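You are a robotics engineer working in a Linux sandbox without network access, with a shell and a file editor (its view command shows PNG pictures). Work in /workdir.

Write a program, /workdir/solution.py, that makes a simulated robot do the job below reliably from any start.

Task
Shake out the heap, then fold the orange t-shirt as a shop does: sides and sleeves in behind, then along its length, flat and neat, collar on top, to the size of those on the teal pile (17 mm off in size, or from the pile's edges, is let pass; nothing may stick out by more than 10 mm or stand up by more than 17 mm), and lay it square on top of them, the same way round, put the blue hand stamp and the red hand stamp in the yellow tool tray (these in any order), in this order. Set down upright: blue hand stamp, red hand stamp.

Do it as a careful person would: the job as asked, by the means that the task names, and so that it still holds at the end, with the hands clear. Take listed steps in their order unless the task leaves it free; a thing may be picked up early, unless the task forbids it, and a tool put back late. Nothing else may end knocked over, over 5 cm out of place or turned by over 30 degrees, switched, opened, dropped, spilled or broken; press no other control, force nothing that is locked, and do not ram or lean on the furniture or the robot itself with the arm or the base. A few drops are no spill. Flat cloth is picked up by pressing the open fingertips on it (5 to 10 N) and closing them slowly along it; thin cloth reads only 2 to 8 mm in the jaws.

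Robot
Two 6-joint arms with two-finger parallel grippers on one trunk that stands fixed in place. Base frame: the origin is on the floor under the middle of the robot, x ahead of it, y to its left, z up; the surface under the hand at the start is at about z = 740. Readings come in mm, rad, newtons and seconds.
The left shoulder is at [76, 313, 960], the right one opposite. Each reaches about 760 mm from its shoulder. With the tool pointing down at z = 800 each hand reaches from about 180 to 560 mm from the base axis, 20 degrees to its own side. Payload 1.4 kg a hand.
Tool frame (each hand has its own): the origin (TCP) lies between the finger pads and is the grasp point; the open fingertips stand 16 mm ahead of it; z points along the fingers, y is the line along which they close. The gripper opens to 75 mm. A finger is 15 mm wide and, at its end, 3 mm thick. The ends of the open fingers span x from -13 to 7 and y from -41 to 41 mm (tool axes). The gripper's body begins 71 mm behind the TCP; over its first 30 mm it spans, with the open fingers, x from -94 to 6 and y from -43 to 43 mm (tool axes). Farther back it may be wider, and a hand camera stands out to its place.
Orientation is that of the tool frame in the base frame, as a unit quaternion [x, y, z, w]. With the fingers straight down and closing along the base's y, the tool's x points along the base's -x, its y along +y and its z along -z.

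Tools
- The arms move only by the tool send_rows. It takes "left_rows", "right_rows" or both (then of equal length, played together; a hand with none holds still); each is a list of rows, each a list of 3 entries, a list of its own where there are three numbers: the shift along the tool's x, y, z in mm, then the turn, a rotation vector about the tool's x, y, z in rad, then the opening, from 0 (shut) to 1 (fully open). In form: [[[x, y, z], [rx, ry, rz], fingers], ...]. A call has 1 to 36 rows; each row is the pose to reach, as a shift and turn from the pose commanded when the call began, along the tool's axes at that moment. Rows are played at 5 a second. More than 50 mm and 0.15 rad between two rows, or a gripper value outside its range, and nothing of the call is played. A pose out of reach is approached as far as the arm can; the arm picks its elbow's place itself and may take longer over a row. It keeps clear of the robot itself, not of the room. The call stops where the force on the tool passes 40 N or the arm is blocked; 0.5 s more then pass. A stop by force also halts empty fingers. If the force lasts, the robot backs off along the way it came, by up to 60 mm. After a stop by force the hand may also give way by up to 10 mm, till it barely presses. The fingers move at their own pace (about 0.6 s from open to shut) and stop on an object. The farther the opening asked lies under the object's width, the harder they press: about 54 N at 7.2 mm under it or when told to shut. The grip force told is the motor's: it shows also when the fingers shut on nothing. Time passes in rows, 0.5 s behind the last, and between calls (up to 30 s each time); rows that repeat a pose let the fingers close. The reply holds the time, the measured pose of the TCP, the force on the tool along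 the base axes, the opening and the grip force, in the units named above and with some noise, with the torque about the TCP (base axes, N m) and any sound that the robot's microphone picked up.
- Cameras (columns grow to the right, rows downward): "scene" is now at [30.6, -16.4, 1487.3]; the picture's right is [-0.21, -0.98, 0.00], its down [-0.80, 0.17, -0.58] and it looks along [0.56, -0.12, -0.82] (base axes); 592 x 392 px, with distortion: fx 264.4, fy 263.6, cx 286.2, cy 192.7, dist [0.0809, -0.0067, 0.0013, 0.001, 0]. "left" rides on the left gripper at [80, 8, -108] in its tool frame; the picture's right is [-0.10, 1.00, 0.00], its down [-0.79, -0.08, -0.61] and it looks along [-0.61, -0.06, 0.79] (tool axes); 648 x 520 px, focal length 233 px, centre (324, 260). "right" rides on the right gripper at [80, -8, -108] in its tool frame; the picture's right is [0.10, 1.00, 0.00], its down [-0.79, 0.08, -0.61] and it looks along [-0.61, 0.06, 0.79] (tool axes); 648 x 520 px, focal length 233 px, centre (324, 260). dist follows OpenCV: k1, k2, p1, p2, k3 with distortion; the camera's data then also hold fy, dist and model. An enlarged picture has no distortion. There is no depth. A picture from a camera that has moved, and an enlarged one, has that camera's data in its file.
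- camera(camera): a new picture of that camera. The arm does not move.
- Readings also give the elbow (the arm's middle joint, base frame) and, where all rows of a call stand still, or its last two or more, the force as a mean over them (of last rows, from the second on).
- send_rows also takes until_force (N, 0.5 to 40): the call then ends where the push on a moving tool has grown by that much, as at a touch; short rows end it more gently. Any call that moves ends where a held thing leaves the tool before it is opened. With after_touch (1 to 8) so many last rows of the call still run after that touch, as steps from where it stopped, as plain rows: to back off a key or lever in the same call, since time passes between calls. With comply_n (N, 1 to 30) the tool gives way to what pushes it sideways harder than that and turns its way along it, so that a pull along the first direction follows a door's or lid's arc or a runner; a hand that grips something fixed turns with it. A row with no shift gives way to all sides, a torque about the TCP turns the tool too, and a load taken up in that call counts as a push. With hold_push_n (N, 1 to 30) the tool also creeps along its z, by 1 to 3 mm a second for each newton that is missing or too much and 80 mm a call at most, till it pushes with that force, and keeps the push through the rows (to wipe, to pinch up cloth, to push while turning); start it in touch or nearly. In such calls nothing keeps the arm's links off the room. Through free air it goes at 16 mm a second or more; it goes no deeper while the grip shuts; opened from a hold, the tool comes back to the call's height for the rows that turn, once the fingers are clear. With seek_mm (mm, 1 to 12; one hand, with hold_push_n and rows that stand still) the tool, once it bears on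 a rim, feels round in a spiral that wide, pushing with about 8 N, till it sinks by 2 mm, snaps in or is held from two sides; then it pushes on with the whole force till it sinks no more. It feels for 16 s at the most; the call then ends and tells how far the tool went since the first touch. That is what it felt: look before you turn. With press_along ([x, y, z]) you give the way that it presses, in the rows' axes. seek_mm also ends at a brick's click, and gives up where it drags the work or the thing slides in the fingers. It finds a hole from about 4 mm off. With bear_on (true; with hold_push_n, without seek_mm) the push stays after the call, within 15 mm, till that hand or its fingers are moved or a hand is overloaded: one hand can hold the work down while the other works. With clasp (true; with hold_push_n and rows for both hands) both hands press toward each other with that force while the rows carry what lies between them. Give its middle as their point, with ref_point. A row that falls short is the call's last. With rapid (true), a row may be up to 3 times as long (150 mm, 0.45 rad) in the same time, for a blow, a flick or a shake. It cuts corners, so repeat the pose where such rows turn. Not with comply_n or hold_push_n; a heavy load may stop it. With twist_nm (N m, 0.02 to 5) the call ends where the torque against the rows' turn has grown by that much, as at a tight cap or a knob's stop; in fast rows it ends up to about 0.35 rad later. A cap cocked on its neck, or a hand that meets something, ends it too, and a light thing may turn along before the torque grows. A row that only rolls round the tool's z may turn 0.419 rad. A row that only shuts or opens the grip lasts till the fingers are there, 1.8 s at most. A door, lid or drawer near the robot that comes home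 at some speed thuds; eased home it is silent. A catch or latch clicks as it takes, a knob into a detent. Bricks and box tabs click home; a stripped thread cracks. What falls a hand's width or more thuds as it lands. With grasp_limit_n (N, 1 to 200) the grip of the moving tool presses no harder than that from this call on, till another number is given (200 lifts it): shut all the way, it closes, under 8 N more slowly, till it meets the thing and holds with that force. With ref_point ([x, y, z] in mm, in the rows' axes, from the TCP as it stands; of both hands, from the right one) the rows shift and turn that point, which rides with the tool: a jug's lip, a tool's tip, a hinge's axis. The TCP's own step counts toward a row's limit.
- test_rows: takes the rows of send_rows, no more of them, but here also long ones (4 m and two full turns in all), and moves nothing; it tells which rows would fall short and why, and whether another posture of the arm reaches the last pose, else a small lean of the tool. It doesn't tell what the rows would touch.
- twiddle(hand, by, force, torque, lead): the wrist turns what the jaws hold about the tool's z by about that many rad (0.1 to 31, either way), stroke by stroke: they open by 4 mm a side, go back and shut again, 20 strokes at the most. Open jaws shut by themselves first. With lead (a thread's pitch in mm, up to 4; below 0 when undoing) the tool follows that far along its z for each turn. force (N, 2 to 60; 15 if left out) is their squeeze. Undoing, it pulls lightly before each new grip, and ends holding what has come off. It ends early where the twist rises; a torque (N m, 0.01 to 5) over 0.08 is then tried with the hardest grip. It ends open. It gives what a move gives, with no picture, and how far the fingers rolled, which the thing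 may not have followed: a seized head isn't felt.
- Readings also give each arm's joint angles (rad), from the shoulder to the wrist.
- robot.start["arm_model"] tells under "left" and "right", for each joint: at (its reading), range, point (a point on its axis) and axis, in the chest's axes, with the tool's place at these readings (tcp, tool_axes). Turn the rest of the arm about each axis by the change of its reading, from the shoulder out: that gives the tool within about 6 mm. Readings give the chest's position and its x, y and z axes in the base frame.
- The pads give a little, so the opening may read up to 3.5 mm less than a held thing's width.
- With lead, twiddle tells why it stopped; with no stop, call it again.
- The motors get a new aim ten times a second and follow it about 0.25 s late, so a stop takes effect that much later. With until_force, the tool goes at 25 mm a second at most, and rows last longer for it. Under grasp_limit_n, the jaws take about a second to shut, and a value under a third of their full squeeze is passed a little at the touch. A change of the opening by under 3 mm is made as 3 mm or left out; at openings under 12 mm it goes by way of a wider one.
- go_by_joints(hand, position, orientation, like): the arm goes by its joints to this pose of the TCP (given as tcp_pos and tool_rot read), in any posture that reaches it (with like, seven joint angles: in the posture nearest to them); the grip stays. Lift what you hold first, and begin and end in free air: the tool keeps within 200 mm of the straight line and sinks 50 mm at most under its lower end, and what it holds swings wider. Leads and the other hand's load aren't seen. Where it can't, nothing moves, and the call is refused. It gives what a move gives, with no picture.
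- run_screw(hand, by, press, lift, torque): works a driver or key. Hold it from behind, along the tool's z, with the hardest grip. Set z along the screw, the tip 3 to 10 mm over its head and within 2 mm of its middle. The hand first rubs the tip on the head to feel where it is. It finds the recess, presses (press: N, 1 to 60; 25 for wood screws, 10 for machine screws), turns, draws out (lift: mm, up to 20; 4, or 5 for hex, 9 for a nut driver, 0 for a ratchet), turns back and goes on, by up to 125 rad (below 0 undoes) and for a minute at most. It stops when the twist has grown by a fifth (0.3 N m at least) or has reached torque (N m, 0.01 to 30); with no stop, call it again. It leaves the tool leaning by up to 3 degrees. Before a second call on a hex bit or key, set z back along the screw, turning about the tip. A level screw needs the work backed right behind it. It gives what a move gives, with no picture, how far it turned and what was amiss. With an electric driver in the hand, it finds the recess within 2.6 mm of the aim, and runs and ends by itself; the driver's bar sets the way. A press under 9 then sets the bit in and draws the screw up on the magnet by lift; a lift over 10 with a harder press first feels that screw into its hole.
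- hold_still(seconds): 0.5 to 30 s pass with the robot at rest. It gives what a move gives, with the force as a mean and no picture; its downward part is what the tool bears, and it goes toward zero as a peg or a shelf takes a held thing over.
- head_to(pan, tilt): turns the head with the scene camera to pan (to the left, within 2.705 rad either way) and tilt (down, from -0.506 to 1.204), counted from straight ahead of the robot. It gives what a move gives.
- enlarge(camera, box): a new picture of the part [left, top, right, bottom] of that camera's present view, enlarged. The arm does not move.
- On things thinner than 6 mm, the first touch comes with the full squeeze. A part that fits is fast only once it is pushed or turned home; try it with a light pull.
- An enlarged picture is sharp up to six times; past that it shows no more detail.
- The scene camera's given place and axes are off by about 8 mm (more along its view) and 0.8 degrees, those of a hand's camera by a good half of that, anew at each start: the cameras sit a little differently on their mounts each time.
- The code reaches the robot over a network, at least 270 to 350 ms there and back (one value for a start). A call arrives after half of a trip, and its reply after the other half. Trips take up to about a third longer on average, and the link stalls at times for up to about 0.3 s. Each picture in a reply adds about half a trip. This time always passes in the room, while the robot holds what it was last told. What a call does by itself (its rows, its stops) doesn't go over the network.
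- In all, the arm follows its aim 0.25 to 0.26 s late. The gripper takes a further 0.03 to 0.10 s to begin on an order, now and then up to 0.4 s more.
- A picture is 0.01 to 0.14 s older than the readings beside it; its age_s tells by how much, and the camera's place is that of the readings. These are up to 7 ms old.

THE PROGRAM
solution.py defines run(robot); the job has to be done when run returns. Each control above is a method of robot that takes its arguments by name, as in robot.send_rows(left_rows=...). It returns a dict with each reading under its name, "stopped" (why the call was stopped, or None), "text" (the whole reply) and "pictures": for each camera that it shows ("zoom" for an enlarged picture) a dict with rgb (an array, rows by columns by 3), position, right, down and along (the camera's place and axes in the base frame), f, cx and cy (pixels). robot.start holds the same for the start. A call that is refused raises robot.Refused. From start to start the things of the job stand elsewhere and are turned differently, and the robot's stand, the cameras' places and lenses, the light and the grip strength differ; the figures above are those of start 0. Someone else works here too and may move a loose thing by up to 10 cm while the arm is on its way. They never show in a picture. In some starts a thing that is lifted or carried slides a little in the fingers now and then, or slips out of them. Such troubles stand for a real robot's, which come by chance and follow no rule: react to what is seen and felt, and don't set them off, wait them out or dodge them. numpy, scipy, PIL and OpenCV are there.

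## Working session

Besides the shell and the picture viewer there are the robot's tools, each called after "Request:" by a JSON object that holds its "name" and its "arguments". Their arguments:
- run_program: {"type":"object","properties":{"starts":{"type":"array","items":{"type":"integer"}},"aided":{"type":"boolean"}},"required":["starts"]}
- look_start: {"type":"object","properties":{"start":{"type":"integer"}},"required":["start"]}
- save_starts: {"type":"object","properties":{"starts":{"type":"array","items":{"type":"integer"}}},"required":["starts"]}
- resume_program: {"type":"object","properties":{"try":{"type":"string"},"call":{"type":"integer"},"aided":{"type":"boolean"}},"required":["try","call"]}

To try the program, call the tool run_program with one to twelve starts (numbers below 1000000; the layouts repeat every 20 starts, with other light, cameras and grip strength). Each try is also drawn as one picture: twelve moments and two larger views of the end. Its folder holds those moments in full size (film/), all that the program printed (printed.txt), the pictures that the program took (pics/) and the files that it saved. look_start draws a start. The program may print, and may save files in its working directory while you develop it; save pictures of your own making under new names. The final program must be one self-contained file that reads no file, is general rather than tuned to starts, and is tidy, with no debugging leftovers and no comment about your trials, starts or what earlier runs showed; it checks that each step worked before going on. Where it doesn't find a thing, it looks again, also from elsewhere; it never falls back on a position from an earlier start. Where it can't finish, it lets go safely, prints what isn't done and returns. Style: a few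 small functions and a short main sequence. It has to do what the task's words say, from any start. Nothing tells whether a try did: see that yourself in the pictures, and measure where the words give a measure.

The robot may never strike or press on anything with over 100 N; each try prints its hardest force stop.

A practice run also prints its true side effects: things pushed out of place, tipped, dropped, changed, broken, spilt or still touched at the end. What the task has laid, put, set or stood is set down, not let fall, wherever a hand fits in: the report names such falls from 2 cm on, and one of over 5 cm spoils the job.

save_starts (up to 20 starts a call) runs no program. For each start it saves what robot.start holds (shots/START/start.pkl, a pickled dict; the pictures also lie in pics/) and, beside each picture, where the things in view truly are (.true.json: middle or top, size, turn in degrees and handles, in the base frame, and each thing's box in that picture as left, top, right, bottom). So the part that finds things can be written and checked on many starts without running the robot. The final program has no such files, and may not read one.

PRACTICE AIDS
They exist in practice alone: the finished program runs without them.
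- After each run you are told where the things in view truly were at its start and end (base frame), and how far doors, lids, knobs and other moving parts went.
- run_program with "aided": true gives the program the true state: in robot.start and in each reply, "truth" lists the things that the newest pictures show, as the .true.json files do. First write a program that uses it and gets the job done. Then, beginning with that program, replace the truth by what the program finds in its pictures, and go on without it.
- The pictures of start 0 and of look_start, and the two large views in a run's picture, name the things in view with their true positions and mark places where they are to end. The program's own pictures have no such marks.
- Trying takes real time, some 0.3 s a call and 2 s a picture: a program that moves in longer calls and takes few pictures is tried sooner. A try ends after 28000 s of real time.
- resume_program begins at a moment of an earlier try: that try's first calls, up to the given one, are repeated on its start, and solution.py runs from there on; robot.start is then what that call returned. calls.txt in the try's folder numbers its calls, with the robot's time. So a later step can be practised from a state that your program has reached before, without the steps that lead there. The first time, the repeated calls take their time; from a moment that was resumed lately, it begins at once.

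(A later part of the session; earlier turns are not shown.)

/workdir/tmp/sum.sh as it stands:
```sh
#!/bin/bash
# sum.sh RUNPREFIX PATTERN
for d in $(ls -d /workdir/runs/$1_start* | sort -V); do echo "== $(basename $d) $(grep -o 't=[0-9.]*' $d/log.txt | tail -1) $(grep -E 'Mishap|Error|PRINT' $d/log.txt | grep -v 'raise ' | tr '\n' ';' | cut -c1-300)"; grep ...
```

```bash
cd /workdir && cat src/b_see.py
```

```text
# ---------------------------------------------------------------- seeing

COLOURS = {     # tests on log(red / green) and log(green / blue)
    "orange": lambda a, b: (a > 0.25) & (a > b) & (a < 0.9) & (b > 0.03),
    "teal": lambda a, b: (a < -0.25) & (b > -0.22) & (b < 0.15),
    "yellow": lambda a, b: (b > 0.9) & (a > 0) & (a < 0.45),
    "blue": lambda a, b: (a < -0.15) & (b < -0.25),
    "red": lambda a, b: (a > 0.45) & (b < 0.4 * a),
}


def log_colour(rgb):
    light = np.log(cv2.GaussianBlur(rgb.astype(np.float32), (0, 0), 0.8) + 4)
    return light[..., :2] - light[..., 1:], light[..., 1]


def grey_of(rgb):
    tint, light = log_colour(rgb)
    return np.median(tint[(np.abs(tint).max(-1) < 0.25) & (light > np.percentile(light, 30))], 0)


def project(picture, points):
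    ray = np.asarray(points, float) - picture["position"]
    depth = np.maximum(ray @ picture["along"], 1e-3)
    x, y = ray @ picture["right"] / depth, ray @ picture["down"] / depth
    if picture.get("dist") is not None:
        (k1, k2, p1, p2, k3), r = picture["dist"], x * x + y * y
        gain = 1 + k1 * r + k2 * r**2 + k3 * r**3
        x, y = x * gain + 2 * p1 * x * y + p2 * (r + 2 * x * x), y * gain + p1 * (r + 2 * y * y) + 2 * p2 * x * y
    return np.stack([picture["cx"] + picture["f"] * x, picture["cy"] + picture.get("fy", picture["f"]) * y], -1)


def largest(mask):
    count, labels, sizes, _ = cv2.connectedComponentsWithStats(mask.astype(np.uint8))
    return labels == 1 + sizes[1:, cv2.CC_STAT_AREA].argmax() if count > 1 else mask


class Map:
    """A picture as seen from above on the plane at height z; rows run along x and columns along y."""
    CELL = 1.5

    def __init__(self, picture, area, z):
        self.picture, self.origin, self.z = picture, vec(area[0], area[2]), z
        self.xy = np.stack(np.meshgrid(np.arange(*area[:2], self.CELL), np.arange(*area[2:], self.CELL), indexing="ij"), -1)
        self.pixel = project(picture, np.dstack([self.xy, np.full(self.xy.shape[:2], z)])).astype(np.float32)
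        self.seen = self.warp(picture.get("free", np.ones(picture["rgb"].shape[:2])))
        self.tint = np.moveaxis(log_colour(picture["rgb"])[0] - picture["grey"], -1, 0)

    def warp(self, mask):
        return cv2.remap(mask.astype(np.float32), self.pixel, None, cv2.INTER_LINEAR) > 0.5

    def mask(self, colour):
        return self.warp(COLOURS[colour](*self.tint))

    def thing(self, colour):
        """The largest patch of that colour, without its holes."""
        return ndimage.binary_fill_holes(largest(ndimage.binary_opening(self.mask(colour) & self.seen, np.ones((2, 2)))))

    def area(self, mask):
        return mask.sum() * self.CELL**2

    def sample(self, layer, points):
        cells = np.moveaxis((points - self.origin) / self.CELL, -1, 0)
        return ndimage.map_coordinates(layer.astype(np.float32), cells, order=1)

    def moved(self, shift):
        other = copy.copy(self)
        other.origin, other.xy, other.edge, other.middle = (part + shift for part in (self.origin, self.xy, self.edge, self.middle))
        return other

    def outline(self, mask):
        contours = cv2.findContours(mask.astype(np.uint8), cv2.RETR_EXTERNAL, cv2.CHAIN_APPROX_NONE)[0]
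        return self.origin + max(contours, key=len)[:, 0, ::-1] * self.CELL


def around(spot, reach):
    return spot[0] - reach, spot[0] + reach, spot[1] - reach, spot[1] + reach


def head_picture(rig, area, heights=(TABLE, PILE_TOP)):
    corners = project(rig.scene, [(x, y, z) for x in area[:2] for y in area[2:] for z in heights])
    size = vec(rig.scene["rgb"].shape[1::-1]) - 1
    box = vec(np.clip(corners.min(0), 0, size), np.clip(corners.max(0), 0, size)).astype(int).tolist()
    picture = rig.call("enlarge", camera="scene", box=box)["pictures"]["zoom"]
    return {**picture, "grey": rig.grey.get("scene"), "position": picture["position"] + rig.nearer * rig.scene["along"]}


def hand_picture(rig, hand):
    """The hand camera's picture in the head camera's frame, with the part that the gripper leaves free."""
    picture = rig.call("camera", camera=hand)["pictures"][hand]
    turn = rig.reading(hand)[1]
    picture = {**picture, "grey": rig.grey.get(hand), "free": np.ones(picture["rgb"].shape[:2], np.uint8),
               "position": picture["position"] + turn.apply(rig.mount[hand]) - rig.offset[hand]}
    half = rig.gap(hand) / 2
    shapes = [[(x, side * (half + y), z) for x, y, z in ((8, -2, 19), (8, 7, 19), (-14, -2, 19), (12, -3, -72),
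                                                         (12, 45, -72), (-40, -3, -72), (-40, 45, -72))] for side in (1, -1)]
    for shape in shapes:
        pixels = project(picture, rig.place(hand) + turn.apply(np.array(shape) - TIP))
        cv2.fillConvexPoly(picture["free"], cv2.convexHull(pixels.astype(np.int32)), 0)
    picture["free"][int(picture["cy"] + 0.3 * picture["f"]):] = 0
    return picture


def fingertip_pixel(picture, expected):
    """The point of the dark finger that reaches up into the picture near the expected pixel."""
    left, top = np.round(expected).astype(int) - 28
    patch = cv2.GaussianBlur(picture["rgb"].max(-1).astype(np.float32), (0, 0), 0.8)[top:top + 74, left:left + 57]
    rows, columns = np.nonzero(largest(patch < np.mean(np.percentile(patch, [8, 75]))))
    return vec(left + columns[rows <= rows.min() + 2].mean(), top + rows.min())


def calibrate_hand(rig, hand):
    """Sets the hand camera's place right by the two fingertips; False where they do not show clearly."""
    picture, turn = hand_picture(rig, hand), rig.reading(hand)[1]
    rig.grey[hand] = grey_of(picture["rgb"][:int(picture["cy"])])
    tips = rig.place(hand) + turn.apply([vec(4, side * (rig.gap(hand) / 2 + 2.5), 16) - TIP for side in (1, -1)])
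    seen = [fingertip_pixel(picture, pixel) for pixel in project(picture, tips)]
    fit = optimize.least_squares(lambda shift: (project(picture, tips - shift) - seen).ravel(), np.zeros(3))
    note("tips", hand, fit.x, fit.fun)  #dbg
    if np.abs(fit.fun).max() > 1.6 or np.linalg.norm(fit.x) > 22:
        return False
    rig.mount[hand] += turn.inv().apply(fit.x)
    return True


def aim_head(rig, pan):
    rig.call("head_to", pan=pan, tilt=1.05)
    rig.scene = rig.call("camera", camera="scene")["pictures"]["scene"]


def calibrate(rig):
    """Sets the hand cameras right over bare table, and the head camera's distance by the pile's known size."""
    hands = list(SIDE)
    for x, y in ((440, 0), (480, -50), (380, 30)):
        if hands:
            rig.move({hand: Goal(vec(x, y + (30 if hand == "left" else -200), 950), down(), OPEN) for hand in hands}, REST)
            hands = [hand for hand in hands if not calibrate_hand(rig, hand)]
    park(rig)
    aim_head(rig, 0.0)
    rig.grey["scene"] = grey_of(head_picture(rig, WORK_AREA)["rgb"])
    pile = look(rig, "teal", PILE_LAYERS, STOCK_AREA)
    scale = np.sqrt(pile.area(pile.shape) / PILE_AREA)
    rig.nearer = np.clip((1 - 1 / scale) * (PILE_TOP - rig.scene["position"][2]) / rig.scene["along"][2], -60, 60)
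    note("scale", f"{scale:.3f}", rig.nearer)  #dbg


def look(rig, colour="orange", heights=(CLOTH,), area=WORK_AREA, least=8000):
    """Map with the largest thing of a colour, cut to what it covers at all the heights; else it looks about."""
    for pan in (None, 0.4, -0.4, 0.0):
        if pan is not None:
            area = WHOLE_TABLE
            aim_head(rig, pan)
        picture = head_picture(rig, area)
        views = [Map(picture, area, z) for z in heights]
        view = views[-1]
        view.shape = np.logical_and.reduce([layer.thing(colour) for layer in views])
        if view.area(view.shape) > least:
            view.edge, view.middle = view.outline(view.shape), view.xy[view.shape].mean(0)
            return view
    raise Mishap(f"nothing {colour} is to be seen")


def shift_seen(rig, hand, view, spot, colour="orange", spread=28, reach=36):
    """How far from the head camera's view the hand camera sees the thing round the spot, and the share that differs."""
    close = Map(hand_picture(rig, hand), around(spot, 2 * spread + reach), view.z)
    border = int(reach / Map.CELL)
    cells = close.xy[border:-border, border:-border]
    weight = np.exp(-((cells - spot)**2).sum(-1) / (2 * spread**2)).astype(np.float32)
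    known = close.seen.astype(np.float32)
    agree = cv2.matchTemplate((2 * close.mask(colour).astype(np.float32) - 1) * known,
                              (2 * view.sample(view.shape, cells) - 1) * weight, cv2.TM_CCORR)
    total = cv2.matchTemplate(known, weight, cv2.TM_CCORR)
    differ = np.where(total > 0.3 * weight.sum(), 0.5 - 0.5 * agree / np.maximum(total, 1), 1)
    shifts = (np.moveaxis(np.indices(differ.shape), 0, -1) - border) * Map.CELL
    best = np.unravel_index((differ + 0.03 * (shifts**2).sum(-1) / reach**2).argmin(), differ.shape)
    note("register", hand, shifts[best], "differ", f"{differ[best]:.3f}", "offset", rig.offset[hand], "hand off spot", rig.place(hand)[:2] - spot - shifts[best])  #dbg
    draw(close, "reg" + hand[0], [spot + shifts[best], rig.place(hand)], [view.edge + shifts[best]], 2)  #dbg
    return shifts[best], differ[best]


def shows_front(rig, x, y, top):
    """Whether the line of white lettering shows on the shirt that hangs at (x, y) from the height top."""
    picture = head_picture(rig, (x - 30, x + 30, y - 200, y + 200), (top - 440, top))
    tint, light = log_colour(picture["rgb"])
    redness = (tint - picture["grey"])[..., 0]
    cloth = largest(COLOURS["orange"](redness, (tint - picture["grey"])[..., 1]))
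    if not cloth.any():
        return False
    white = (ndimage.binary_erosion(ndimage.binary_fill_holes(cloth), iterations=3)
             & (redness < 0.6 * np.median(redness[cloth])) & (light > np.median(light[cloth]) + 0.2))
    wide = white.any(0).sum() / np.percentile(cloth.sum(1), 75)
    note("lettering", f"{wide:.3f}"); cv2.imwrite(f"{len(_log):03d}_front.png", np.where(white[..., None], (255, 0, 0), picture["rgb"][..., ::-1]).astype(np.uint8))  #dbg
    return wide > 0.3


class Frame:
    """Shirt coordinates: u runs from the collar's peaks toward the hem, v to the left of that."""

    def __init__(self, origin, angle):
        self.origin, self.angle = origin, angle
        self.axes = np.array([along(angle), leftward(along(angle))])

    def at(self, u, v, *z):
        return vec(self.origin + vec(u, v) @ self.axes, *z)

    def local(self, points):
        return (points - self.origin) @ self.axes.T

    def span(self, edge, axis, stations):
        """Least and greatest u (axis 0) or v (axis 1) of an outline, at each station of the other coordinate."""
        points = self.local(edge)
        cuts = [points[np.abs(points[:, 1 - axis] - station) < 3, axis] for station in stations]
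        if any(len(cut) == 0 for cut in cuts):
            raise Mishap("the shirt does not lie as expected")
        return np.array([(cut.min(), cut.max()) for cut in cuts])

    def fitted(self, edge, stations):
        """This frame moved onto the outline: midway between its sides at the stations, and to its collar."""
        frame = self
        for _ in range(2):
            slope, middle = stats.theilslopes(frame.span(edge, 1, stations).mean(1), stations, method="joint")[:2]
            frame = Frame(frame.at(0, middle), frame.angle + np.arctan(slope))
            peaks = [frame.span(edge, 0, side * np.arange(30, 71, 5))[:, 0].min() for side in (1, -1)]
            frame = Frame(frame.at(np.mean(peaks), 0), frame.angle)
        return frame


def farthest(edge, near, direction, within):
    points = edge[np.linalg.norm(edge - near, axis=1) < within]
    if len(points) == 0:
        raise Mishap("the cloth is not where it was left")
    return points[points @ direction > (points @ direction).max() - 1.5].mean(0)


def find_hem(view):
    """The corners of a straight edge as long as the hem, with square corners, and its outward normal; or None."""
    best = (0.0, None, None)
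    deep, wide = np.meshgrid(np.arange(-72, 25, 6.0), np.arange(-180, 181, 6.0), indexing="ij")
    inside, outside = (deep < -10) & (np.abs(wide) < 142), (deep > 10) | (np.abs(wide) > 172)
    corner = 1 + 3 * (np.abs(wide) > 110)
    for first in view.edge[::6]:
        for second in view.edge[::6][np.abs(np.linalg.norm(view.edge[::6] - first, axis=1) - 305) < 25]:
            across = unit(first - second)
            out = -leftward(across)
            cloth = view.sample(view.shape, (first + second) / 2 + deep[..., None] * out + wide[..., None] * across)
            score = min(np.average(cloth[inside], weights=corner[inside]), 1 - np.average(cloth[outside], weights=corner[outside]))
            best = max(best, (score + 0.01 * out[0], first, second), key=lambda found: found[0])
    score, first, second = best
    note("hem score", f"{score:.3f}", first, second)  #dbg
    if score < 0.95:
        return None
    across = unit(first - second)
    out = -leftward(across)
    return farthest(view.edge, first, unit(out + across), 35), farthest(view.edge, second, unit(out - across), 35), out
```

```bash
cd /workdir && cat src/d_fold.py src/e_stamps.py src/f_main.py src/dev.py build.py
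```

```text
# ---------------------------------------------------------------- folding

def fold_sleeve(rig, frame, hand, target=(84, 24)):
    """Turns one sleeve, and the side below it, over onto the back."""
    view, side = look(rig), SIDE[hand]
    out = side * frame.axes[1]
    spot = farthest(view.edge, frame.at(104, side * 220), unit(out - 0.25 * frame.axes[0]), 90) - 12 * out
    u, v = frame.local(spot) * (1, side)
    end = frame.at(target[0], -side * target[1])
    draw(view, "sleeve", [spot, end]); tell()  #dbg
    poses = pinch_poses({hand: (spot, out)})
    pinch(rig, view, poses, 38)
    turn, inward = poses[hand][1], unit(end - spot)
    arc = [{hand: Goal(vec(spot + (end - spot) * (1 - np.cos(angle)) / 2,
                           743 + 80 * np.sin(angle) + 12 * angle / np.pi + 8 * (angle < 1.6)),
                       leaning(0.5 * inward * -angle / np.pi) * turn), "step": 35} for angle in np.pi * np.arange(1, 7) / 6]
    rig.move(*arc, REST)
    note("sleeve", hand, u, v, "end", frame.local(rig.place(hand)[:2]), rig.place(hand)[2])  #dbg
    check_hold(rig, [hand])
    last = rig.goal(hand)
    rig.move({hand: Goal(gap=28)}, {hand: Goal(last + vec(20 * inward, 6)), "rows": 3},
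             {hand: Goal(last + vec(20 * inward, 110), turn)}, {hand: parked(hand)})


def take_strip_end(rig, frame):
    """Pinches both hem corners of the strip, flaps and all; gives the strip's frame after that."""
    view = look(rig, heights=(CLOTH + 7,))
    frame = frame.fitted(view.edge, np.arange(60, 401, 20))
    sides = frame.span(view.edge, 1, np.arange(40, 421, 20))
    draw(view, "strip", [frame.at(0, 0), frame.at(436, 0)]); tell(); note("strip", frame.origin, frame.angle, "\n", sides.T.round(0))  #dbg
    right, left = np.median(sides[-4:-1], 0)
    hem = np.median(frame.span(view.edge, 0, vec(-20, 0, 20))[:, 1])
    spots = {hand: (frame.at(hem - 9, v), SIDE[hand] * frame.axes[1]) for hand, v in zip(SIDE, (left - 16, right + 16))}
    pinch(rig, None, pinch_poses(spots, 0.05), 48, (2.5, 12))
    rig.move(rig.shifted(vec(-5 * frame.axes[0], 30), rows=2), REST)
    view = look(rig, heights=(CLOTH + 7,))
    frame = frame.fitted(view.edge, np.arange(60, 261, 20))
    draw(view, "held", [frame.at(0, 0), frame.at(436, 0), rig.place("left"), rig.place("right")]); tell(); note("held", hem, [frame.local(rig.place(hand)[:2]) for hand in SIDE], frame.origin, frame.angle); zoom(rig, "z_held", frame.at(400, 0), 130)  #dbg
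    return frame


def fold_length(rig, frame, way="B"):
    """Carries the strip's hem over and lays it just short of the collar."""
    frame = take_strip_end(rig, frame)
    start = {hand: frame.local(rig.goal(hand)[:2]) for hand in SIDE}
    end = 2 * PACK[0] + 24 - np.mean([u for u, _ in start.values()])

    def carried(hand, share, z, roll):
        side = SIDE[hand]
        u, v = start[hand] + (vec(end, side * 68) - start[hand]) * share
        for part in np.arange(roll, -0.01, -0.02):
            yaw = frame.angle - side * {"A": 0.75 + 1.55 * part, "B": 0.6 + 2.1 * part, "C": 0.6 + 0.7 * part}[way]
            lean = {"A": 0.7 * along(yaw), "B": (0.65 + 0.25 * roll**2) * along(frame.angle - side * (0.75 + 0.8 * min(1, 2 * roll))),
                    "C": 0.6 * along(frame.angle - side * (0.7 + 1.3 * roll))}[way]
            if share < 0.6 or posture(hand, frame.at(u, v, z), down(yaw, lean))[0] > 0.2 and hand_clearance(frame.at(u - 12, v, z), down(yaw, lean)) > 10:
                break
        return Goal(frame.at(u, v, z), down(yaw, lean))

    rig.move(*[{hand: carried(hand, *stage) for hand in SIDE} for stage in (
        (0.03, 785, 0), (0.15, 815, 0), (0.5, 820, 0.1), (0.72, 810, 0.5), (0.85, 795, 0.8), (0.95, 782, 1), (1, 770, 1))], REST)
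    note("fold end", end, [(frame.local(rig.place(hand)[:2]), round(rig.place(hand)[2])) for hand in SIDE]); zoom(rig, "z_over", frame.at(120, 0), 150)  #dbg
    check_hold(rig)

    def away(u, v, z, roll=None, **pace):
        return {**{hand: Goal(rig.goal(hand) + vec(vec(u, side * v) @ frame.axes, z), roll and carried(hand, 0.7, 800, roll).turn)
                   for hand, side in SIDE.items()}, **pace}

    sweep = {"A": (-16, 4, 8), "B": (-14, 22, 12), "C": (-34, 4, 4)}[way]
    rig.move({hand: Goal(gap=26) for hand in SIDE}, away(*sweep, rows=3), away(sweep[0] + 8, sweep[1] + 4, 55), away(70, 30, 150, 0.3),
             {hand: parked(hand) for hand in SIDE})
    return frame


# ---------------------------------------------------------------- laying it on the pile

def find_pile(rig):
    """The frame of the pile's top shirt, whose collar points away from the robot."""
    view = look(rig, "teal", PILE_LAYERS, STOCK_AREA)
    frame = Frame(view.middle + (PACK[0] / 2, 0), np.pi).fitted(view.edge, np.arange(50, 191, 10))
    frame = Frame(frame.at(-7, 3), frame.angle + 0.015)        # the lower shirt shows at two of the top one's edges
    draw(view, "pile", [frame.at(0, 0), frame.at(229, 0)], [view.edge]); note("pile", frame.at(114.5, 0), frame.angle - np.pi, frame.span(view.edge, 0, [-50, 0, 50]).T, frame.span(view.edge, 1, [40, 110, 190]).T, truth("teal"))  #dbg
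    return frame


def shoulder_turn(hand, angle, tip):
    """Jaws that close along the shirt and lean in from its sides, so that the two hands have room."""
    yaw = angle - SIDE[hand] * np.pi / 2
    return down(yaw, 0.5 * along(yaw) + tip * along(angle))


def lift_pack(rig, frame):
    """Pinches all layers at the shoulders and lifts the pack so that it hangs with its front to the robot."""
    view = look(rig, heights=(CLOTH + 11,))
    frame = frame.fitted(view.edge, np.arange(60, 191, 10))
    length = np.median(frame.span(view.edge, 0, np.arange(-60, 61, 15))[:, 1])
    draw(view, "pack", [frame.at(0, 0), frame.at(length, 0)]); tell(); note("pack", frame.origin, frame.angle, "length", frame.span(view.edge, 0, np.arange(-75, 76, 15)).T.round(0), "\n", frame.span(view.edge, 1, np.arange(30, 211, 20)).T.round(0))  #dbg
    pinch(rig, None, {hand: (frame.at(43, side * 60), shoulder_turn(hand, frame.angle, 0.2)) for hand, side in SIDE.items()},
          70, (4.5, 16))
    rig.move(*[{hand: Goal(frame.at(43 + u, side * 67, z), shoulder_turn(hand, frame.angle, tip)) for hand, side in SIDE.items()}
               for u, z, tip in ((10, 790, 0.3), (40, 830, 0.3), (70, 890, 0.2), (130, 970, 0.1), (130, 1040, 0))])
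    check_hold(rig)
    return length


def lay_on_pile(rig, pile, length):
    """Sets the fold down at the pile's near edge and lays the pack over toward the far one, till it lies square."""
    angle, near, far, ahead = pile.angle - np.pi, 0.0, 0.0, dict.fromkeys(SIDE, 0.0)

    def over(u, z, tip=0.0, left_yaw=0.8):
        share = np.clip((u - 50) / 150, 0, 1)
        leg = {hand: Goal(pile.at(u - ahead[hand], share * near + (1 - share) * far - side * 67, z), shoulder_turn(hand, angle, tip))
               for hand, side in SIDE.items()}
        return {**leg, "left": Goal(leg["left"].place, down(angle - left_yaw, (tip, -0.45))), "step": 25}

    path = ((226, 975, 0, 0.8), (198, 958, 0, 0.9), (128, 897, -0.2, 1.2), (70, 830, -0.5, 1.5), (56, 802, -0.6, 1.57))
    rig.move({**over(118, 1030, 0, 1.2), "step": 35}, over(213, 1010))
    for attempt in range(3):
        rig.move(over(*path[0]), REST)
        rig.move(*[over(*stage) for stage in path[1:]], REST)
        check_hold(rig)
        view = look(rig, heights=(PILE_TOP + 12,), area=around(pile.at(115, 0), 170))
        fold = pile.span(view.edge, 0, vec(-60, -45, 45, 60))[:, 1].reshape(2, 2).mean(1) - (PACK[0] + length) / 2
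        middle = pile.span(view.edge, 1, vec(90, 110, 170, 190)).mean(1).reshape(2, 2).mean(1)
        draw(view, "land", [pile.at(u, v) for u in (0, 229) for v in (-94, 94)] + [rig.place(h) for h in SIDE], k=2); tell(); note("land: fold", fold, "middle", middle, [(pile.local(rig.place(hand)[:2]), round(rig.place(hand)[2])) for hand in SIDE])  #dbg
        if max(np.abs(fold).max(), np.abs(middle).max()) < 99 or attempt == 2:
            break
        rig.move(*[over(*stage) for stage in path[-2::-1]], over(220, 1000))
        far, near = far - middle[0], near - middle[1]
        ahead = {hand: ahead[hand] + error for hand, error in zip(SIDE, fold)}
    forward = vec(-pile.axes[0], 0)
    rig.move({hand: Goal(gap=26) for hand in SIDE}, rig.shifted(45 * forward, rows=4),
             {hand: Goal(rig.goal(hand) + 50 * forward + (0, side * 26, 140)) for hand, side in SIDE.items()},
             {hand: parked(hand) for hand in SIDE})
    view = look(rig, heights=(PILE_TOP + 12,), area=around(pile.at(115, 0), 170))  #dbg
    draw(view, "final", [pile.at(u, v) for u in (0, 229) for v in (-94, 94)], k=2); tell(); note("final", pile.span(view.edge, 0, np.arange(-75, 76, 15)).T.round(0), "\n", pile.span(view.edge, 1, np.arange(30, 211, 20)).T.round(0))  #dbg


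# ---------------------------------------------------------------- the stamps

def stamp_turn(spot, lean):
    out = outward("left", spot)
    return down(bearing(out), lean * out)


def lean_for(spot):
    out = outward("left", spot)
    return np.arccos(min(1, -reachable("left", vec(spot, KNOB + 20), down(bearing(out)), 0.06).apply([0, 0, 1])[2]))


def take_stamp(rig, colour, spot, lean):
    """Closes the left hand on the stamp's knob, after following it with the hand camera."""
    def over(height):
        return vec(spot, KNOB + height) + stamp_turn(spot, lean).apply([0, 0, TIP[2]])

    rig.move({"left": Goal(vec(spot, 900), stamp_turn(spot, lean), 44)})
    for _ in range(5):
        rig.move({"left": Goal(over(42), stamp_turn(spot, lean))}, REST)
        close = Map(hand_picture(rig, "left"), around(spot, 130), HANDLE)
        handle = close.thing(colour)
        if close.area(handle) < 100:
            raise Mishap(f"the {colour} stamp is not under the hand")
        shift = close.xy[handle].mean(0) - spot
        draw(close, "stamp", [spot + shift], k=2); note("stamp", colour, spot, shift, close.area(handle), truth(colour)["centre"] if truth(colour) else "")  #dbg
        spot = spot + shift
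        if np.linalg.norm(shift) < 8:
            break
    rig.move({"left": Goal(over(0) + rig.goal("left") - rig.place("left")), "rows": 3}, REST)
    rig.settle({"left": over(0)})
    hand_picture(rig, "left")  #dbg
    rig.move({"left": Goal(gap=0)}, {"rows": 2})
    if not 10 < rig.gap("left") < 30:
        raise Mishap(f"the hand did not close on the {colour} stamp")


def stand_stamp(rig, tray, spot, lean):
    """Carries the held stamp low over the tray's rim and lowers it till it stands."""
    low = rig.place("left")[2]
    rig.move(rig.shifted(vec(0, 0, 52), ["left"], rows=3), REST)
    rig.settle({"left": vec(rig.place("left")[:2], low + 44)}, (0, 0, 1))
    for _ in range(3):
        tips = spot + stamp_turn(spot, lean).apply([0, 0, TIP[2]])[:2]
        rig.move({"left": Goal(vec(tips, rig.goal("left")[2]), stamp_turn(spot, lean)), "step": 30}, REST)
        shift, differ = shift_seen(rig, "left", tray, tray.middle, "yellow", 60, 110)
        if np.linalg.norm(shift) < 10 or differ > 0.2:
            break
        spot, tray = spot + shift, tray.moved(shift)
    rig.move(rig.shifted(vec(tips - rig.place("left")[:2], low + 16 - rig.place("left")[2]), ["left"], rows=2))
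    rig.touch_down("left", 2)
    note("stood at", rig.place("left"), "taken at", low)  #dbg
    rig.move({"left": Goal(gap=44)}, {"rows": 2}, {"left": Goal(vec(rig.goal("left")[:2], low + 70)), "rows": 3},
             {"left": Goal(vec(rig.goal("left")[:2], 920))}, {"left": parked("left")})


def find_stamp(rig, colour):
    return look(rig, colour, (HANDLE,), STOCK_AREA, 150).middle


def put_stamp(rig, colour, end):
    """Stands one stamp in the far (end 1) or near (end -1) half of the tray."""
    tray = look(rig, "yellow", (752, 779), STOCK_AREA)
    lengthwise = np.linalg.eigh(np.cov(tray.xy[tray.shape].T))[1][:, 1]
    target = tray.middle + 32 * end * lengthwise * np.sign(lengthwise[0])
    spot = find_stamp(rig, colour)
    lean = max(lean_for(spot), lean_for(target))
    note("tray", tray.middle, lengthwise, truth("tray"), "lean", lean)  #dbg
    take_stamp(rig, colour, spot, lean)
    stand_stamp(rig, tray, target, lean)


# ---------------------------------------------------------------- the job

def run(robot):
    rig = Rig(robot)
    calibrate(rig)
    pile = find_pile(rig)
    y = np.clip(pile.at(115, 0)[1] - 370, -130, -55)
    lane = Frame(vec(230, y), np.arctan2(-15 - y, 420) if y > -100 else 0.15)
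    frame = shake_out(rig, lane)
    let_go(rig)
    for hand in SIDE:
        fold_sleeve(rig, frame, hand)
    frame = fold_length(rig, frame)
    pile = find_pile(rig)
    lay_on_pile(rig, pile, lift_pack(rig, frame))
    put_stamp(rig, "red", 1)
    put_stamp(rig, "blue", -1)


# ======== development aids
import time as _time, pickle as _pickle, traceback as _tb
np.set_printoptions(precision=1, suppress=True, linewidth=220)
_lines, _log, _truth, _rigs, _keep = [], [], {}, {}, {}
def layout():
    c = truth('teal')['centre'][:2]; P = [(311,330),(318,314),(322,345),(325,346),(316,239),(337,397),(323,333),(321,343),(321,344),(313,332),(330,329),(311,311),(323,328),(322,321),(326,373),(328,289),(319,312),(334,369),(324,314),(319,343)]
    return int(np.argmin(np.linalg.norm(np.array(P) - c, axis=1)))
def ticket(batch):
    import os
    for i in range(99):
        try: os.mkdir(f'/tmp/ticket_{batch}_{i}'); note('TICKET', i, os.getcwd()); return i
        except FileExistsError: pass
def keep(**frames): _keep.update({k: (f.origin, f.angle) if isinstance(f, Frame) else f for k, f in frames.items()})
def resumed(robot, folder, n):
    saved = _pickle.load(open(f'/workdir/runs/{folder}/rig.pkl', 'rb')); rig = Rig(robot); state, kept = _pickle.loads(saved[n]); robot.n = n
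    vars(rig).update(state); rig.aim = {h: Goal(*g) for h, g in rig.aim.items()}; rig.scene = saved['scene']; _keep.update(kept)
    return rig, {k: Frame(*v) if isinstance(v, tuple) else v for k, v in kept.items()}
def zoom(rig, name, spot, reach=90, z=750):
    cv2.imwrite(f'{len(_log):03d}_{name}.png', head_picture(rig, around(spot, reach), (z, z + 20))['rgb'][..., ::-1])
def note(*a): _lines.append('      ' + ' '.join(f'{x:.2f}' if isinstance(x, (float, np.floating)) else str(x).replace('array', '') for x in a))
print = lambda *a: _lines.append('PRINT ' + ' '.join(map(str, a)))
def show(rig, hands):
    o = rig.state
    _rigs[rig.robot.n] = _pickle.dumps(({k: {h: tuple(g) for h, g in v.items()} if k == 'aim' else v for k, v in vars(rig).items() if k not in ('robot', 'state', 'scene')}, _keep))
    if hasattr(rig, 'scene'): _rigs['scene'] = rig.scene
    for h in hands:
        _lines.append(f"        {h[0]} goal {rig.goal(h).round(0)} z {rig.aim[h].turn.apply([0,0,1]).round(1)} err {rig.reading(h)[0]-rig.aim[h].place} F {np.array(o.get(h+'_mean force', o[h+'_wrist_force']))} gap {o[h+'_finger_gap']}")
def truth(word='orange'):
    t = [t for k, t in _truth.items() if word in k]
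    return t[0] if t else None
def tell():
    t = truth()
    if t: note('truth', str(t['own_corners']).replace('.0', ''), 'neck', t['neck'], 'open', t['lies_open'], 'top', t['top_z'], 'rect', str(t['corners']).replace('.0', ''))
def draw(m, name, pts=(), lines=(), k=1.0):
    rgb = cv2.remap(m.picture['rgb'], m.pixel, None, cv2.INTER_LINEAR); rgb[~m.seen] //= 2
    im = cv2.resize(rgb[::-1, ::-1, ::-1], None, fx=k, fy=k, interpolation=cv2.INTER_CUBIC); H, W = rgb.shape[:2]
    def px(q): i, j = (np.asarray(q)[:2] - m.origin) / m.CELL; return (int((W - 0.5 - j) * k), int((H - 0.5 - i) * k))
    for l in lines: cv2.polylines(im, [np.array([px(q) for q in l])], False, (255, 255, 0), 1)
    for q in pts: cv2.circle(im, px(q), 2, (255, 0, 0), -1)
    cv2.imwrite(f'{len(_log):03d}_{name}.png', im)
class _Logged:
    def __init__(s, robot): s.robot, s.start, s.Refused, s.n = robot, robot.start, robot.Refused, 0; s.keep(s.start)
    def keep(s, o):
        seen = {}
        for t in o.get('truth') or []: seen.setdefault(t['name'], t)
        _truth.update(seen)
    def __getattr__(s, name):
        def call(**k):
            t = _time.time(); o = getattr(s.robot, name)(**k); s.keep(o); _log.append((name, o))
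            if name not in ('camera', 'enlarge'):
                s.n += 1
                _lines.append(f'[{len(_log)}|{s.n}] {name} {"push " if "hold_push_n" in k else ""}real {_time.time()-t:.0f}s t={o.get("time")} ' + str([l[:200] for l in o['text'].split('\n') if not l.startswith(('left_', 'right_', 'time', 'chest', 'head pan', 'right joints', 'left joints', 'taken', 'stops so'))] or ''))
                open('log.txt', 'w').write('\n'.join(_lines) + '\n')
            return o
        return call
_run = globals().get('experiment') or run
def run(robot):
    try: _run(_Logged(robot))
    except Exception: _lines.append(_tb.format_exc())
    finally:
        open('log.txt', 'w').write('\n'.join(_lines) + '\n'); _pickle.dump(_rigs, open('rig.pkl', 'wb')); _pickle.dump([('start', robot.start)] + _log, open('log.pkl', 'wb'))
"""build.py [final] [extra files]: joins src/?_*.py into solution.py"""
import sys,glob
a=sys.argv[1:]; s=''.join(open(f).read() for f in sorted(glob.glob('/workdir/src/?_*.py')))
if a[:1]==['final']: s=''.join(l for l in s.splitlines(True) if not l.rstrip().endswith('#dbg')).rstrip()+'\n'
else: s+='\n'.join(open(f).read() for f in a)+open('/workdir/src/dev.py').read()
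open('/workdir/solution.py','w').write(s); compile(s,'solution.py','exec')
```

```bash
cd /workdir && bash tmp/sum.sh 047 'VARIANT|pinched|flat|strip|held|fold end' 1100
```

```text
== 047_start0 t=128.2 PRINT Mishap a move was cut short (out of reach);PRINT Mishap a move was cut short (out of reach);<run_path>.Mishap: a move was cut short (out of reach);    print('Mishap', m); let_go(rig);<run_path>.Mishap: a move was cut short (out of reach);
 VARIANT A 0| pinched left miss [1.3 -1.5 0 ] z 750.68 gap 1.90 offset [-1.8 -18.6 -0.2] view 0.41| pinched right miss [-0.1 -0.6 0 ] z 745.60 gap 2.00 offset [-10.5 -16.5 2.7] view 0.99| pinched left miss [-1.1 3.4 0 ] z 745.34 gap 3.80 offset [-1.8 -18.6 2.6] view 0.28| pinched right miss [4.6 -2.1 0 ] z 747.50 gap 5.20 offset [-15.6 -18.9 0.2] view 0.80|

== 047_start1 t=102.5 PRINT Mishap a move was cut short (stopped in row 14 (left hand): the arm was blocked (arm near the other arm); the commanded pose is now the measured one);PRINT Mishap a move was cut short (out of reach);PRINT Mishap a move was cut short (out of reach);UnboundLocalError: cannot access local variabl
 VARIANT B 1| pinched left miss [-0.4 2.7 0 ] z 750.56 gap 2.10 offset [0 -6.9 2.7] view 0.35| pinched right miss [-0.2 0.3 0 ] z 743.82 gap 2.40 offset [-13.5 -4.5 -1.4] view 0.99|

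== 047_start2 t=126.8 PRINT Mishap a move was cut short (out of reach);PRINT Mishap a move was cut short (out of reach);<run_path>.Mishap: a move was cut short (out of reach);    print('Mishap', m); let_go(rig);<run_path>.Mishap: a move was cut short (out of reach);
 VARIANT B 2| pinched left miss [4.1 -6.3 0 ] z 753.31 gap 2.30 offset [7.8 -21.6 1.5] view 0.37| pinched right miss [2.7 -0.7 0 ] z 745.50 gap 2.30 offset [-4.5 -10.5 -0 ] view 0.99| pinched left miss [0.7 5.2 0 ] z 745.90 gap 4.90 offset [7.8 -21.6 3.3] view 0.28| pinched right miss [-2.9 1.7 0 ] z 745.38 gap 4.20 offset [-4.5 1.5 -0.2] view 0.82|

== 047_start3 t=122.6 PRINT Mishap the left hand did not get hold of the cloth;PRINT Mishap the left hand did not get hold of the cloth;PRINT Mishap a move was cut short (stopped in row 14 (left hand): the arm was blocked (arm near the other arm); the commanded pose is now the measured one);UnboundLocalError: cannot acce
 VARIANT B 3| pinched left miss [-3.1 9.2 0 ] z 751.20 gap 0.00 offset [3 -3.9 8.5] view 0.31| pinched left miss [-0.3 -6.6 0 ] z 745.75 gap 0.00 offset [6.9 -17.4 8.4] view 0.34| pinched left miss [0.5 5.4 0 ] z 747.85 gap 1.70 offset [18.6 -4.8 7.3] view 0.37| pinched right miss [5.5 2.2 0 ] z 745.15 gap 1.70 offset [12 9 2.4] view 0.99|

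== 047_start6 t=306.5 PRINT Mishap the right hand did not get hold of the cloth;PRINT Mishap the shirt does not lie flat;PRINT Mishap the shirt does not lie flat;UnboundLocalError: cannot access local variable 'frame' where it is not associated with a value;
 VARIANT C 6| pinched left miss [-0.2 -2.1 0 ] z 746.33 gap 2.30 offset [15.6 -15.9 -3.4] view 0.35| pinched right miss [2.4 -2.5 0 ] z 743.40 gap 0.00 offset [1.5 -16.5 -0.3] view 0.99| pinched left miss [-0 -1 0] z 746.66 gap 2.50 offset [19.8 -6.3 -2.9] view 0.45| pinched right miss [-0.2 1 0 ] z 743.28 gap 2.50 offset [1.5 -15 -2.3] view 0.99| pinched left miss [5.8 -3.9 0 ] z 751.91 gap 1.50 offset [19.8 -6.3 -6.9] view 0.28| pinched right miss [-3.4 -2.4 0 ] z 744.72 gap 4.20 offset [-13.8 20.1 2.4] view 0.83| pinched left miss [3.3 -4 0 ] z 746.31 gap 3.20 offset [13.8 -7.8 -1.2] view 0.70| pinched right miss [-3.5 0.1 0 ] z 745.04 gap 2.90 offset [13.8 6.6 -0 ] view 0.83| flat [272.1 -65.3] 0.15 width 319.95 length 388.40 sleeves 253.38 -201.14 area 131307.75| flat [271.3 -50.8] 0.12 width 318.49 length 388.07 sleeves 242.17 -200.32 area 130713.75| flat [276.5 -52.4] 0.12 width 319.55 length 388.47 sleeves 247.64 -199.24 area 131892.75| flat [278.9 -67.2] 0.18 width 316.76 length 382.35 sleeves 255.61 -195.06 area 131539.50| pinched left miss [3.9 -0.5 0 ] z 743.44 gap 6.50 o

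== 047_start7 t=168.7 <run_path>.Mishap: the right hand did not get hold of the cloth;
 VARIANT A 7| pinched left miss [3.5 -4.5 0 ] z 749.00 gap 2.20 offset [-2.4 -17.4 4.4] view 0.35| pinched right miss [0.7 0.4 0 ] z 745.00 gap 2.40 offset [-7.5 -3 2.2] view 0.99| pinched left miss [-3.6 2.6 0 ] z 748.07 gap 2.60 offset [-6.9 0.6 -0.4] view 0.64| pinched right miss [5 2.7 0 ] z 749.91 gap 4.00 offset [-1.5 9 -1.1] view 0.75| flat [222.9 -71.6] 0.14 width 323.08 length 424.24 sleeves 244.69 -227.94 area 153522.00| pinched left miss [-1.1 0.5 0 ] z 744.08 gap 2.90 offset [-11.4 -3.9 0.1] view 0.94| pinched right miss [0.9 -0.3 0 ] z 743.45 gap 3.50 offset [-6 -1.5 -1.4] view 0.83| strip [215.4 -74.6] 0.17 | pinched left miss [5.1 -3.2 0 ] z 747.62 gap 4.60 offset [-11.4 -3.9 -0.7] view 0.45| pinched right miss [3.4 1.6 0 ] z 749.72 gap 0.00 offset [-6 -1.5 -0.6] view 0.41|

== 047_start9 t=187.7 <run_path>.Mishap: the left hand did not get hold of the cloth;
 VARIANT A 9| pinched left miss [-0.3 4.1 0 ] z 749.24 gap 2.20 offset [-22.2 -10.8 14 ] view 0.37| pinched right miss [2.1 3.7 0 ] z 743.52 gap 2.80 offset [-25.5 1.5 -1.9] view 0.99| pinched left miss [4.6 0.4 0 ] z 751.82 gap 2.20 offset [-8.7 -10.8 0.9] view 0.76| pinched right miss [3.6 3.2 0 ] z 748.43 gap 2.00 offset [-15 10.5 -0.8] view 0.83| flat [216.9 -72.8] 0.13 width 326.46 length 428.65 sleeves 202.66 -252.22 area 149258.25| flat [219.7 -74.7] 0.14 width 324.78 length 425.54 sleeves 200.86 -253.61 area 149800.50| flat [220.6 -77.4] 0.14 width 325.52 length 426.63 sleeves 195.97 -254.03 area 150385.50| flat [219.9 -78.4] 0.15 width 325.53 length 423.17 sleeves 204.81 -254.01 area 151499.25| pinched left miss [-4.4 -0.9 0 ] z 745.11 gap 3.50 offset [-22.2 -9.3 -2.7] view 0.94| pinched right miss [-1.2 -2.2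 0 ] z 742.81 gap 2.20 offset [-19.5 1.5 -1.4] view 0.83| strip [223.8 -103.4] 0.24 | pinched left miss [4.4 -1.2 0 ] z 751.14 gap 2.00 offset [-22.2 -9.3 5.6] view 0.59|

== 047_start12 t=179.2 PRINT Mishap the left hand did not get hold of the cloth;PRINT Mishap a move was cut short (out of reach);PRINT Mishap the shirt does not lie flat;UnboundLocalError: cannot access local variable 'frame' where it is not associated with a value;
 VARIANT C 12| pinched left miss [-0.7 -4.9 0 ] z 748.67 gap 1.30 offset [-4.5 -15 1.4] view 0.42| pinched left miss [3.4 -1.3 0 ] z 750.21 gap 1.80 offset [-5.7 -12.3 3.2] view 0.41| pinched right miss [-0.5 -1.1 0 ] z 744.82 gap 2.20 offset [-18 -10.5 -1.4] view 0.99| pinched left miss [-0.6 0.6 0 ] z 745.78 gap 2.20 offset [-6.9 -14.1 -2.1] view 0.51| pinched right miss [0.2 2.9 0 ] z 747.53 gap 2.20 offset [-9 -1.5 -2.3] view 0.83| flat [258.5 -73.1] 0.13 width 372.76 length 389.13 sleeves 219.07 -246.43 area 138903.75| flat [277.2 -117.5] 0.30 width 351.58 length 381.41 sleeves 206.66 -215.27 area 131908.50| flat [272.9 -86.7] 0.21 width 335.82 length 379.49 sleeves 189.71 -188.02 area 121763.25| flat [273.8 -109.3] 0.29 width 346.68 length 381.18 sleeves 200.96 -216.10 area 130574.25|

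== 047_start13 t=87.0 PRINT Mishap the left hand did not get hold of the cloth;PRINT Mishap the left hand did not get hold of the cloth;PRINT Mishap the left hand did not get hold of the cloth;UnboundLocalError: cannot access local variable 'frame' where it is not associated with a value;
 VARIANT C 13| pinched left miss [-4.2 5.7 0 ] z 746.51 gap 0.00 offset [0 -14.1 11.2] view 0.31| pinched left miss [-1 3.2 0 ] z 749.97 gap 0.00 offset [2.1 -21.9 11.5] view 0.34| pinched left miss [2.1 1.9 0 ] z 745.63 gap 0.00 offset [3 -20.7 11.6] view 0.34|

== 047_start18 t=173.8 PRINT Mishap the left hand did not get hold of the cloth;<run_path>.Mishap: the shirt does not lie as expected;
 VARIANT A 18| pinched left miss [5.8 0.3 0 ] z 749.39 gap 0.00 offset [14.4 4.8 11 ] view 0.43| pinched left miss [3.5 4.4 0 ] z 749.03 gap 1.80 offset [14.1 1.5 9.4] view 0.39| pinched right miss [2.6 -0.3 0 ] z 745.54 gap 2.20 offset [15.6 12 0.9] view 0.99| pinched left miss [-0.1 -2.9 0 ] z 747.30 gap 4.80 offset [15.6 -3 0.3] view 0.76| pinched right miss [3.9 0.7 0 ] z 746.22 gap 2.40 offset [17.1 15 -1.8] view 0.83| flat [237 -48] 0.09 width 321.71 length 408.32 sleeves 229.48 -248.85 area 146018.25| pinched left miss [1.7 3 0 ] z 738.00 gap 2.40 offset [9.6 6 6.6] view 0.83| pinched right miss [0.8 -2.4 0 ] z 743.44 gap 2.80 offset [14.1 9 -2 ] view 0.83|

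== 047_start19 t=244.2 <run_path>.Mishap: the left hand did not get hold of the cloth;
 VARIANT B 19| pinched left miss [2.2 3.3 0 ] z 754.73 gap 3.40 offset [-10.5 -15.6 11 ] view 0.41| pinched right miss [1.4 -0.1 0 ] z 745.53 gap 2.30 offset [-3 -7.5 0.2] view 0.99| pinched left miss [2.3 1.9 0 ] z 747.68 gap 3.00 offset [3 -15.6 1 ] view 0.69| pinched right miss [0.3 2.2 0 ] z 746.01 gap 2.70 offset [3 13.5 -1.9] view 0.83| flat [221.9 -75.1] 0.16 width 317.62 length 430.36 sleeves 207.33 -246.20 area 141918.75| flat [221.9 -75.1] 0.16 width 316.62 length 433.13 sleeves 189.81 -246.34 area 141108.75| flat [224.8 -77.7] 0.17 width 317.16 length 427.64 sleeves 193.56 -245.19 area 141021.00| flat [223.5 -77.4] 0.17 width 317.02 length 426.66 sleeves 191.87 -244.50 area 140694.75| pinched left miss [-2.6 -0.4 0 ] z 744.50 gap 4.60 offset [-18 -11.1 -3.2] view 0.94| pinched right miss [-0.7 -1.6 0 ] z 743.86 gap 2.30 offset [-3.9 -6 -2.7] view 0.83| strip [236.1 -109.3] 0.28 | pinched left miss [4.3 -3 0 ] z 751.07 gap 3.20 offset [-18 -11.1 4.4] view 0.59| pinched right miss [-5.9 -2.3 0 ] z 750.83 gap 4.00 offset [-3.9 -6 4.6] view 0.36| held 418.14 [([391.2,130.7]),(

== 047_start38 t=153.0 <run_path>.Mishap: the left hand did not get hold of the cloth;
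 VARIANT C 18| pinched left miss [2.9 4.2 0 ] z 747.07 gap 1.80 offset [-13.5 -16.8 10.7] view 0.42| pinched right miss [0.3 -2.3 0 ] z 744.99 gap 3.00 offset [-10.5 -12 1.2] view 0.99| pinched left miss [3.1 2.4 0 ] z 747.25 gap 3.00 offset [-9 -13.8 0.3] view 0.69| pinched right miss [-0.6 -0.7 0 ] z 746.80 gap 3.00 offset [-7.5 0 -0.6] view 0.83| flat [227 -69.4] 0.13 width 323.93 length 420.23 sleeves 227.37 -247.42 area 150961.50| pinched left miss [0.8 1.2 0 ] z 744.14 gap 3.00 offset [-10.5 -12.3 -1.1] view 0.83| pinched right miss [1.7 -4.6 0 ] z 743.94 gap 2.50 offset [-10.5 -10.5 -2.2] view 0.83| strip [227.2 -79 ] 0.15 | pinched left miss [-3.5 0.8 0 ] z 747.09 gap 0.00 offset [-10.5 -12.3 2.7] view 0.45|
```

```bash
cd /workdir && for s in 0 2 1 3 12; do echo "== $s"; grep -n -A2 -B3 -E "out of reach|blocked" runs/047_start$s/log.txt | grep -v PRINT | sed -e 's/  */ /g' | cut -c1-330 | head -8; done
```

```text
== 0
61- l goal [310. 540. 965.] z [ 0.2 0.2 -1. ] err [-2.2 -4.4 -2.6] F [-0.8 -1.5 -1.4] gap 74.9
62- r goal [ 305. -400. 965.] z [ 0.3 -0.1 -1. ] err [ 2.7 -1.1 -0.2] F [ 2.8 -0.9 0.6] gap 74.9
63- truth [[517, -184, 744], [258, -68, 741], [235, 22, 745], [544, 19, 749]] neck [385.0, -138.0, 757.0] open 0.39 top 805.00 rect [[243, -110, 748], [534, -229, 751], [547, 40, 746], [219, 32, 755]]
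64:[32|18] send_rows real 4s t=64.0 ['left hand out of reach, approached as far as the arm can: row 13 (row 13: the arm would meet the other arm; short by 31.0 mm and 0.105 rad)', 'right hand out of reach, approached as far as the arm can: row 13 (row 13: the arm would meet the other arm; short by 34.0 mm and 0.122 rad)']
65- l goal [548. 45. 772.] z [ 0.3 -0.6 -0.8] err [-13.7 30.9 115.6] F [1.3 0.2 0.2] gap 37.9
66- r goal [230. 30. 770.] z [-0. -0.3 -1. ] err [108.1 -36.4 120.2] F [-1.3 -1.3 -0.2] gap 37.9
68-[33|19] send_rows real 4s t=68.3 
69- l goal [310. 540. 965.] z [ 0.2 0.2 -1. ] err [11.4 -3.2 -1.9] F [ 0.2 -1.2 -1.9] gap 74.9
== 2
64- l goal [310. 540. 965.] z [ 0.2 0.2 -1. ] err [ 2.1 -2.5 0.6] F [0.5 0.6 0. ] gap 74.9
65- r goal [ 305. -400. 965.] z [ 0.3 -0.1 -1. ] err [ 2. -2.6 0.5] F [ 0.9 -0.5 -0.7] gap 74.9
66- truth [[524, -175, 746], [252, -62, 742], [233, 45, 741], [551, 26, 748]] neck [385.0, -105.0, 750.0] open 0.38 top 800.00 rect [[245, -95, 748], [533, -220, 755], [550, 49, 747], [221, 48, 755]]
67:[34|19] send_rows real 4s t=67.0 ['left hand out of reach, approached as far as the arm can: row 12 (row 12: the arm would meet the other arm; short by 8.0 mm and 0.017 rad)']
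68- l goal [549. 34. 772.] z [ 0.3 -0.6 -0.8] err [-22.6 49.9 122.1] F [-4.3 2. 0. ] gap 38.0
69- r goal [228. 34. 770.] z [-0.1 -0.3 -1. ] err [110.8 -34.3 120.5] F [-2.8 -4.5 -0.2] gap 38.0
71-[35|20] send_rows real 4s t=71.4 
72- l goal [310. 540. 965.] z [ 0.2 0.2 -1. ] err [ 8.7 -3. -4. ] F [-3.7 -1.8 -1.8] gap 74.9
== 1
61- l goal [310. 540. 965.] z [ 0.2 0.2 -1. ] err [-2.1 -3.1 0.9] F [-2. -1.7 -1.3] gap 74.9
62- r goal [ 305. -400. 965.] z [ 0.3 -0.1 -1. ] err [-0.7 -1.2 0.6] F [1.3 0.8 0.9] gap 74.9
63- truth [[500, -209, 742], [262, -27, 741], [209, 10, 741], [548, 5, 747]] neck [398.0, -92.0, 746.0] open 0.37 top 786.00 rect [[230, -78, 752], [498, -230, 765], [541, 33, 746], [195, 23, 746]]
64:[32|18] send_rows real 4s t=68.9 ['left hand out of reach, approached as far as the arm can: row 13 (row 13: the arm would meet the other arm; short by 23.0 mm and 0.07 rad)', 'right hand out of reach, approached as far as the arm can: row 13 (row 13: the arm would meet the other arm; short by 12.0 mm and 0.035 rad)', 'stoppe
65- l goal [538. 20. 772.] z [ 0.2 -0.6 -0.8] err [-24.1 56. 113.9] F [ 1.8 -0.4 -0.1] gap 38.1
66- r goal [210. 16. 770.] z [-0.2 -0.1 -1. ] err [127.9 -43.5 114.4] F [ 1.2 2. -0.4] gap 38.1
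68-[33|19] send_rows real 4s t=73.3 
69- l goal [310. 540. 965.] z [ 0.2 0.2 -1. ] err [-2.8 1. 7.5] F [ 0.9 -0.7 0.3] gap 74.9
== 3
105- l goal [310. 540. 965.] z [ 0.2 0.2 -1. ] err [ 2.1 -0.1 -0.1] F [-1.9 -2.8 -1.6] gap 74.6
106- r goal [ 305. -400. 965.] z [ 0.3 -0.1 -1. ] err [ 1.5 -2.4 -0.3] F [ 3. -0.4 0.9] gap 74.6
107- truth [[569, -191, 742], [324, -38, 742], [231, 25, 745], [582, 37, 744]] neck [411.0, -102.0, 754.0] open 0.38 top 801.00 rect [[263, -97, 743], [562, -218, 745], [575, 65, 748], [236, 48, 750]]
108:[54|30] send_rows real 4s t=116.2 ['stopped in row 14 (left hand): the arm was blocked (arm near the other arm); the commanded pose is now the measured one']
109- l goal [570. 43. 772.] z [ 0.3 -0.6 -0.8] err [-20.8 49.4 112. ] F [ 1.5 0. -0.5] gap 37.6
110- r goal [237. 28. 770.] z [-0. -0.3 -1. ] err [103. -36.6 114.9] F [1.2 2.3 0.9] gap 37.6
112-[55|31] send_rows real 4s t=120.4 
113- l goal [310. 540. 965.] z [ 0.2 0.2 -1. ] err [-2.9 0.8 5.6] F [-2.2 -3.3 -1.8] gap 74.6
== 12
77- l goal [310. 540. 965.] z [ 0.2 0.2 -1. ] err [ 0. -3.2 -0.7] F [-2.3 -1.8 -1.9] gap 74.6
78- r goal [ 305. -400. 965.] z [ 0.3 -0.1 -1. ] err [ 3. -0.4 2.6] F [ 2. -0.9 1.7] gap 75.0
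79- truth [[228, -69, 741], [504, -226, 748], [580, 48, 745], [239, 17, 741]] neck [400.0, -117.0, 749.0] open 0.44 top 784.00 rect [[504, -226, 748], [585, 54, 755], [210, 50, 750], [217, -72, 750]]
80:[39|22] send_rows real 5s t=89.4 ['left hand out of reach, approached as far as the arm can: row 14 (row 14: the arm would meet the other arm; short by 15.0 mm and 0.0 rad)', 'right hand out of reach, approached as far as the arm can: row 14 (row 14: the arm would meet the other arm; short by 41.0 mm and 0.087 rad)']
81- l goal [592. 62. 772.] z [ 0.3 -0.6 -0.8] err [ -0.4 3.9 114.1] F [-0.8 0.1 -0.2] gap 37.6
82- r goal [230. 46. 770.] z [-0.1 -0.3 -1. ] err [111.8 0.2 112.9] F [-2. -3.5 -1. ] gap 38.1
84-[40|23] send_rows real 5s t=93.9 
85- l goal [310. 540. 965.] z [ 0.2 0.2 -1. ] err [ 6.5 0.3 -2.5] F [-2.2 -1.4 -0.8] gap 74.6
```

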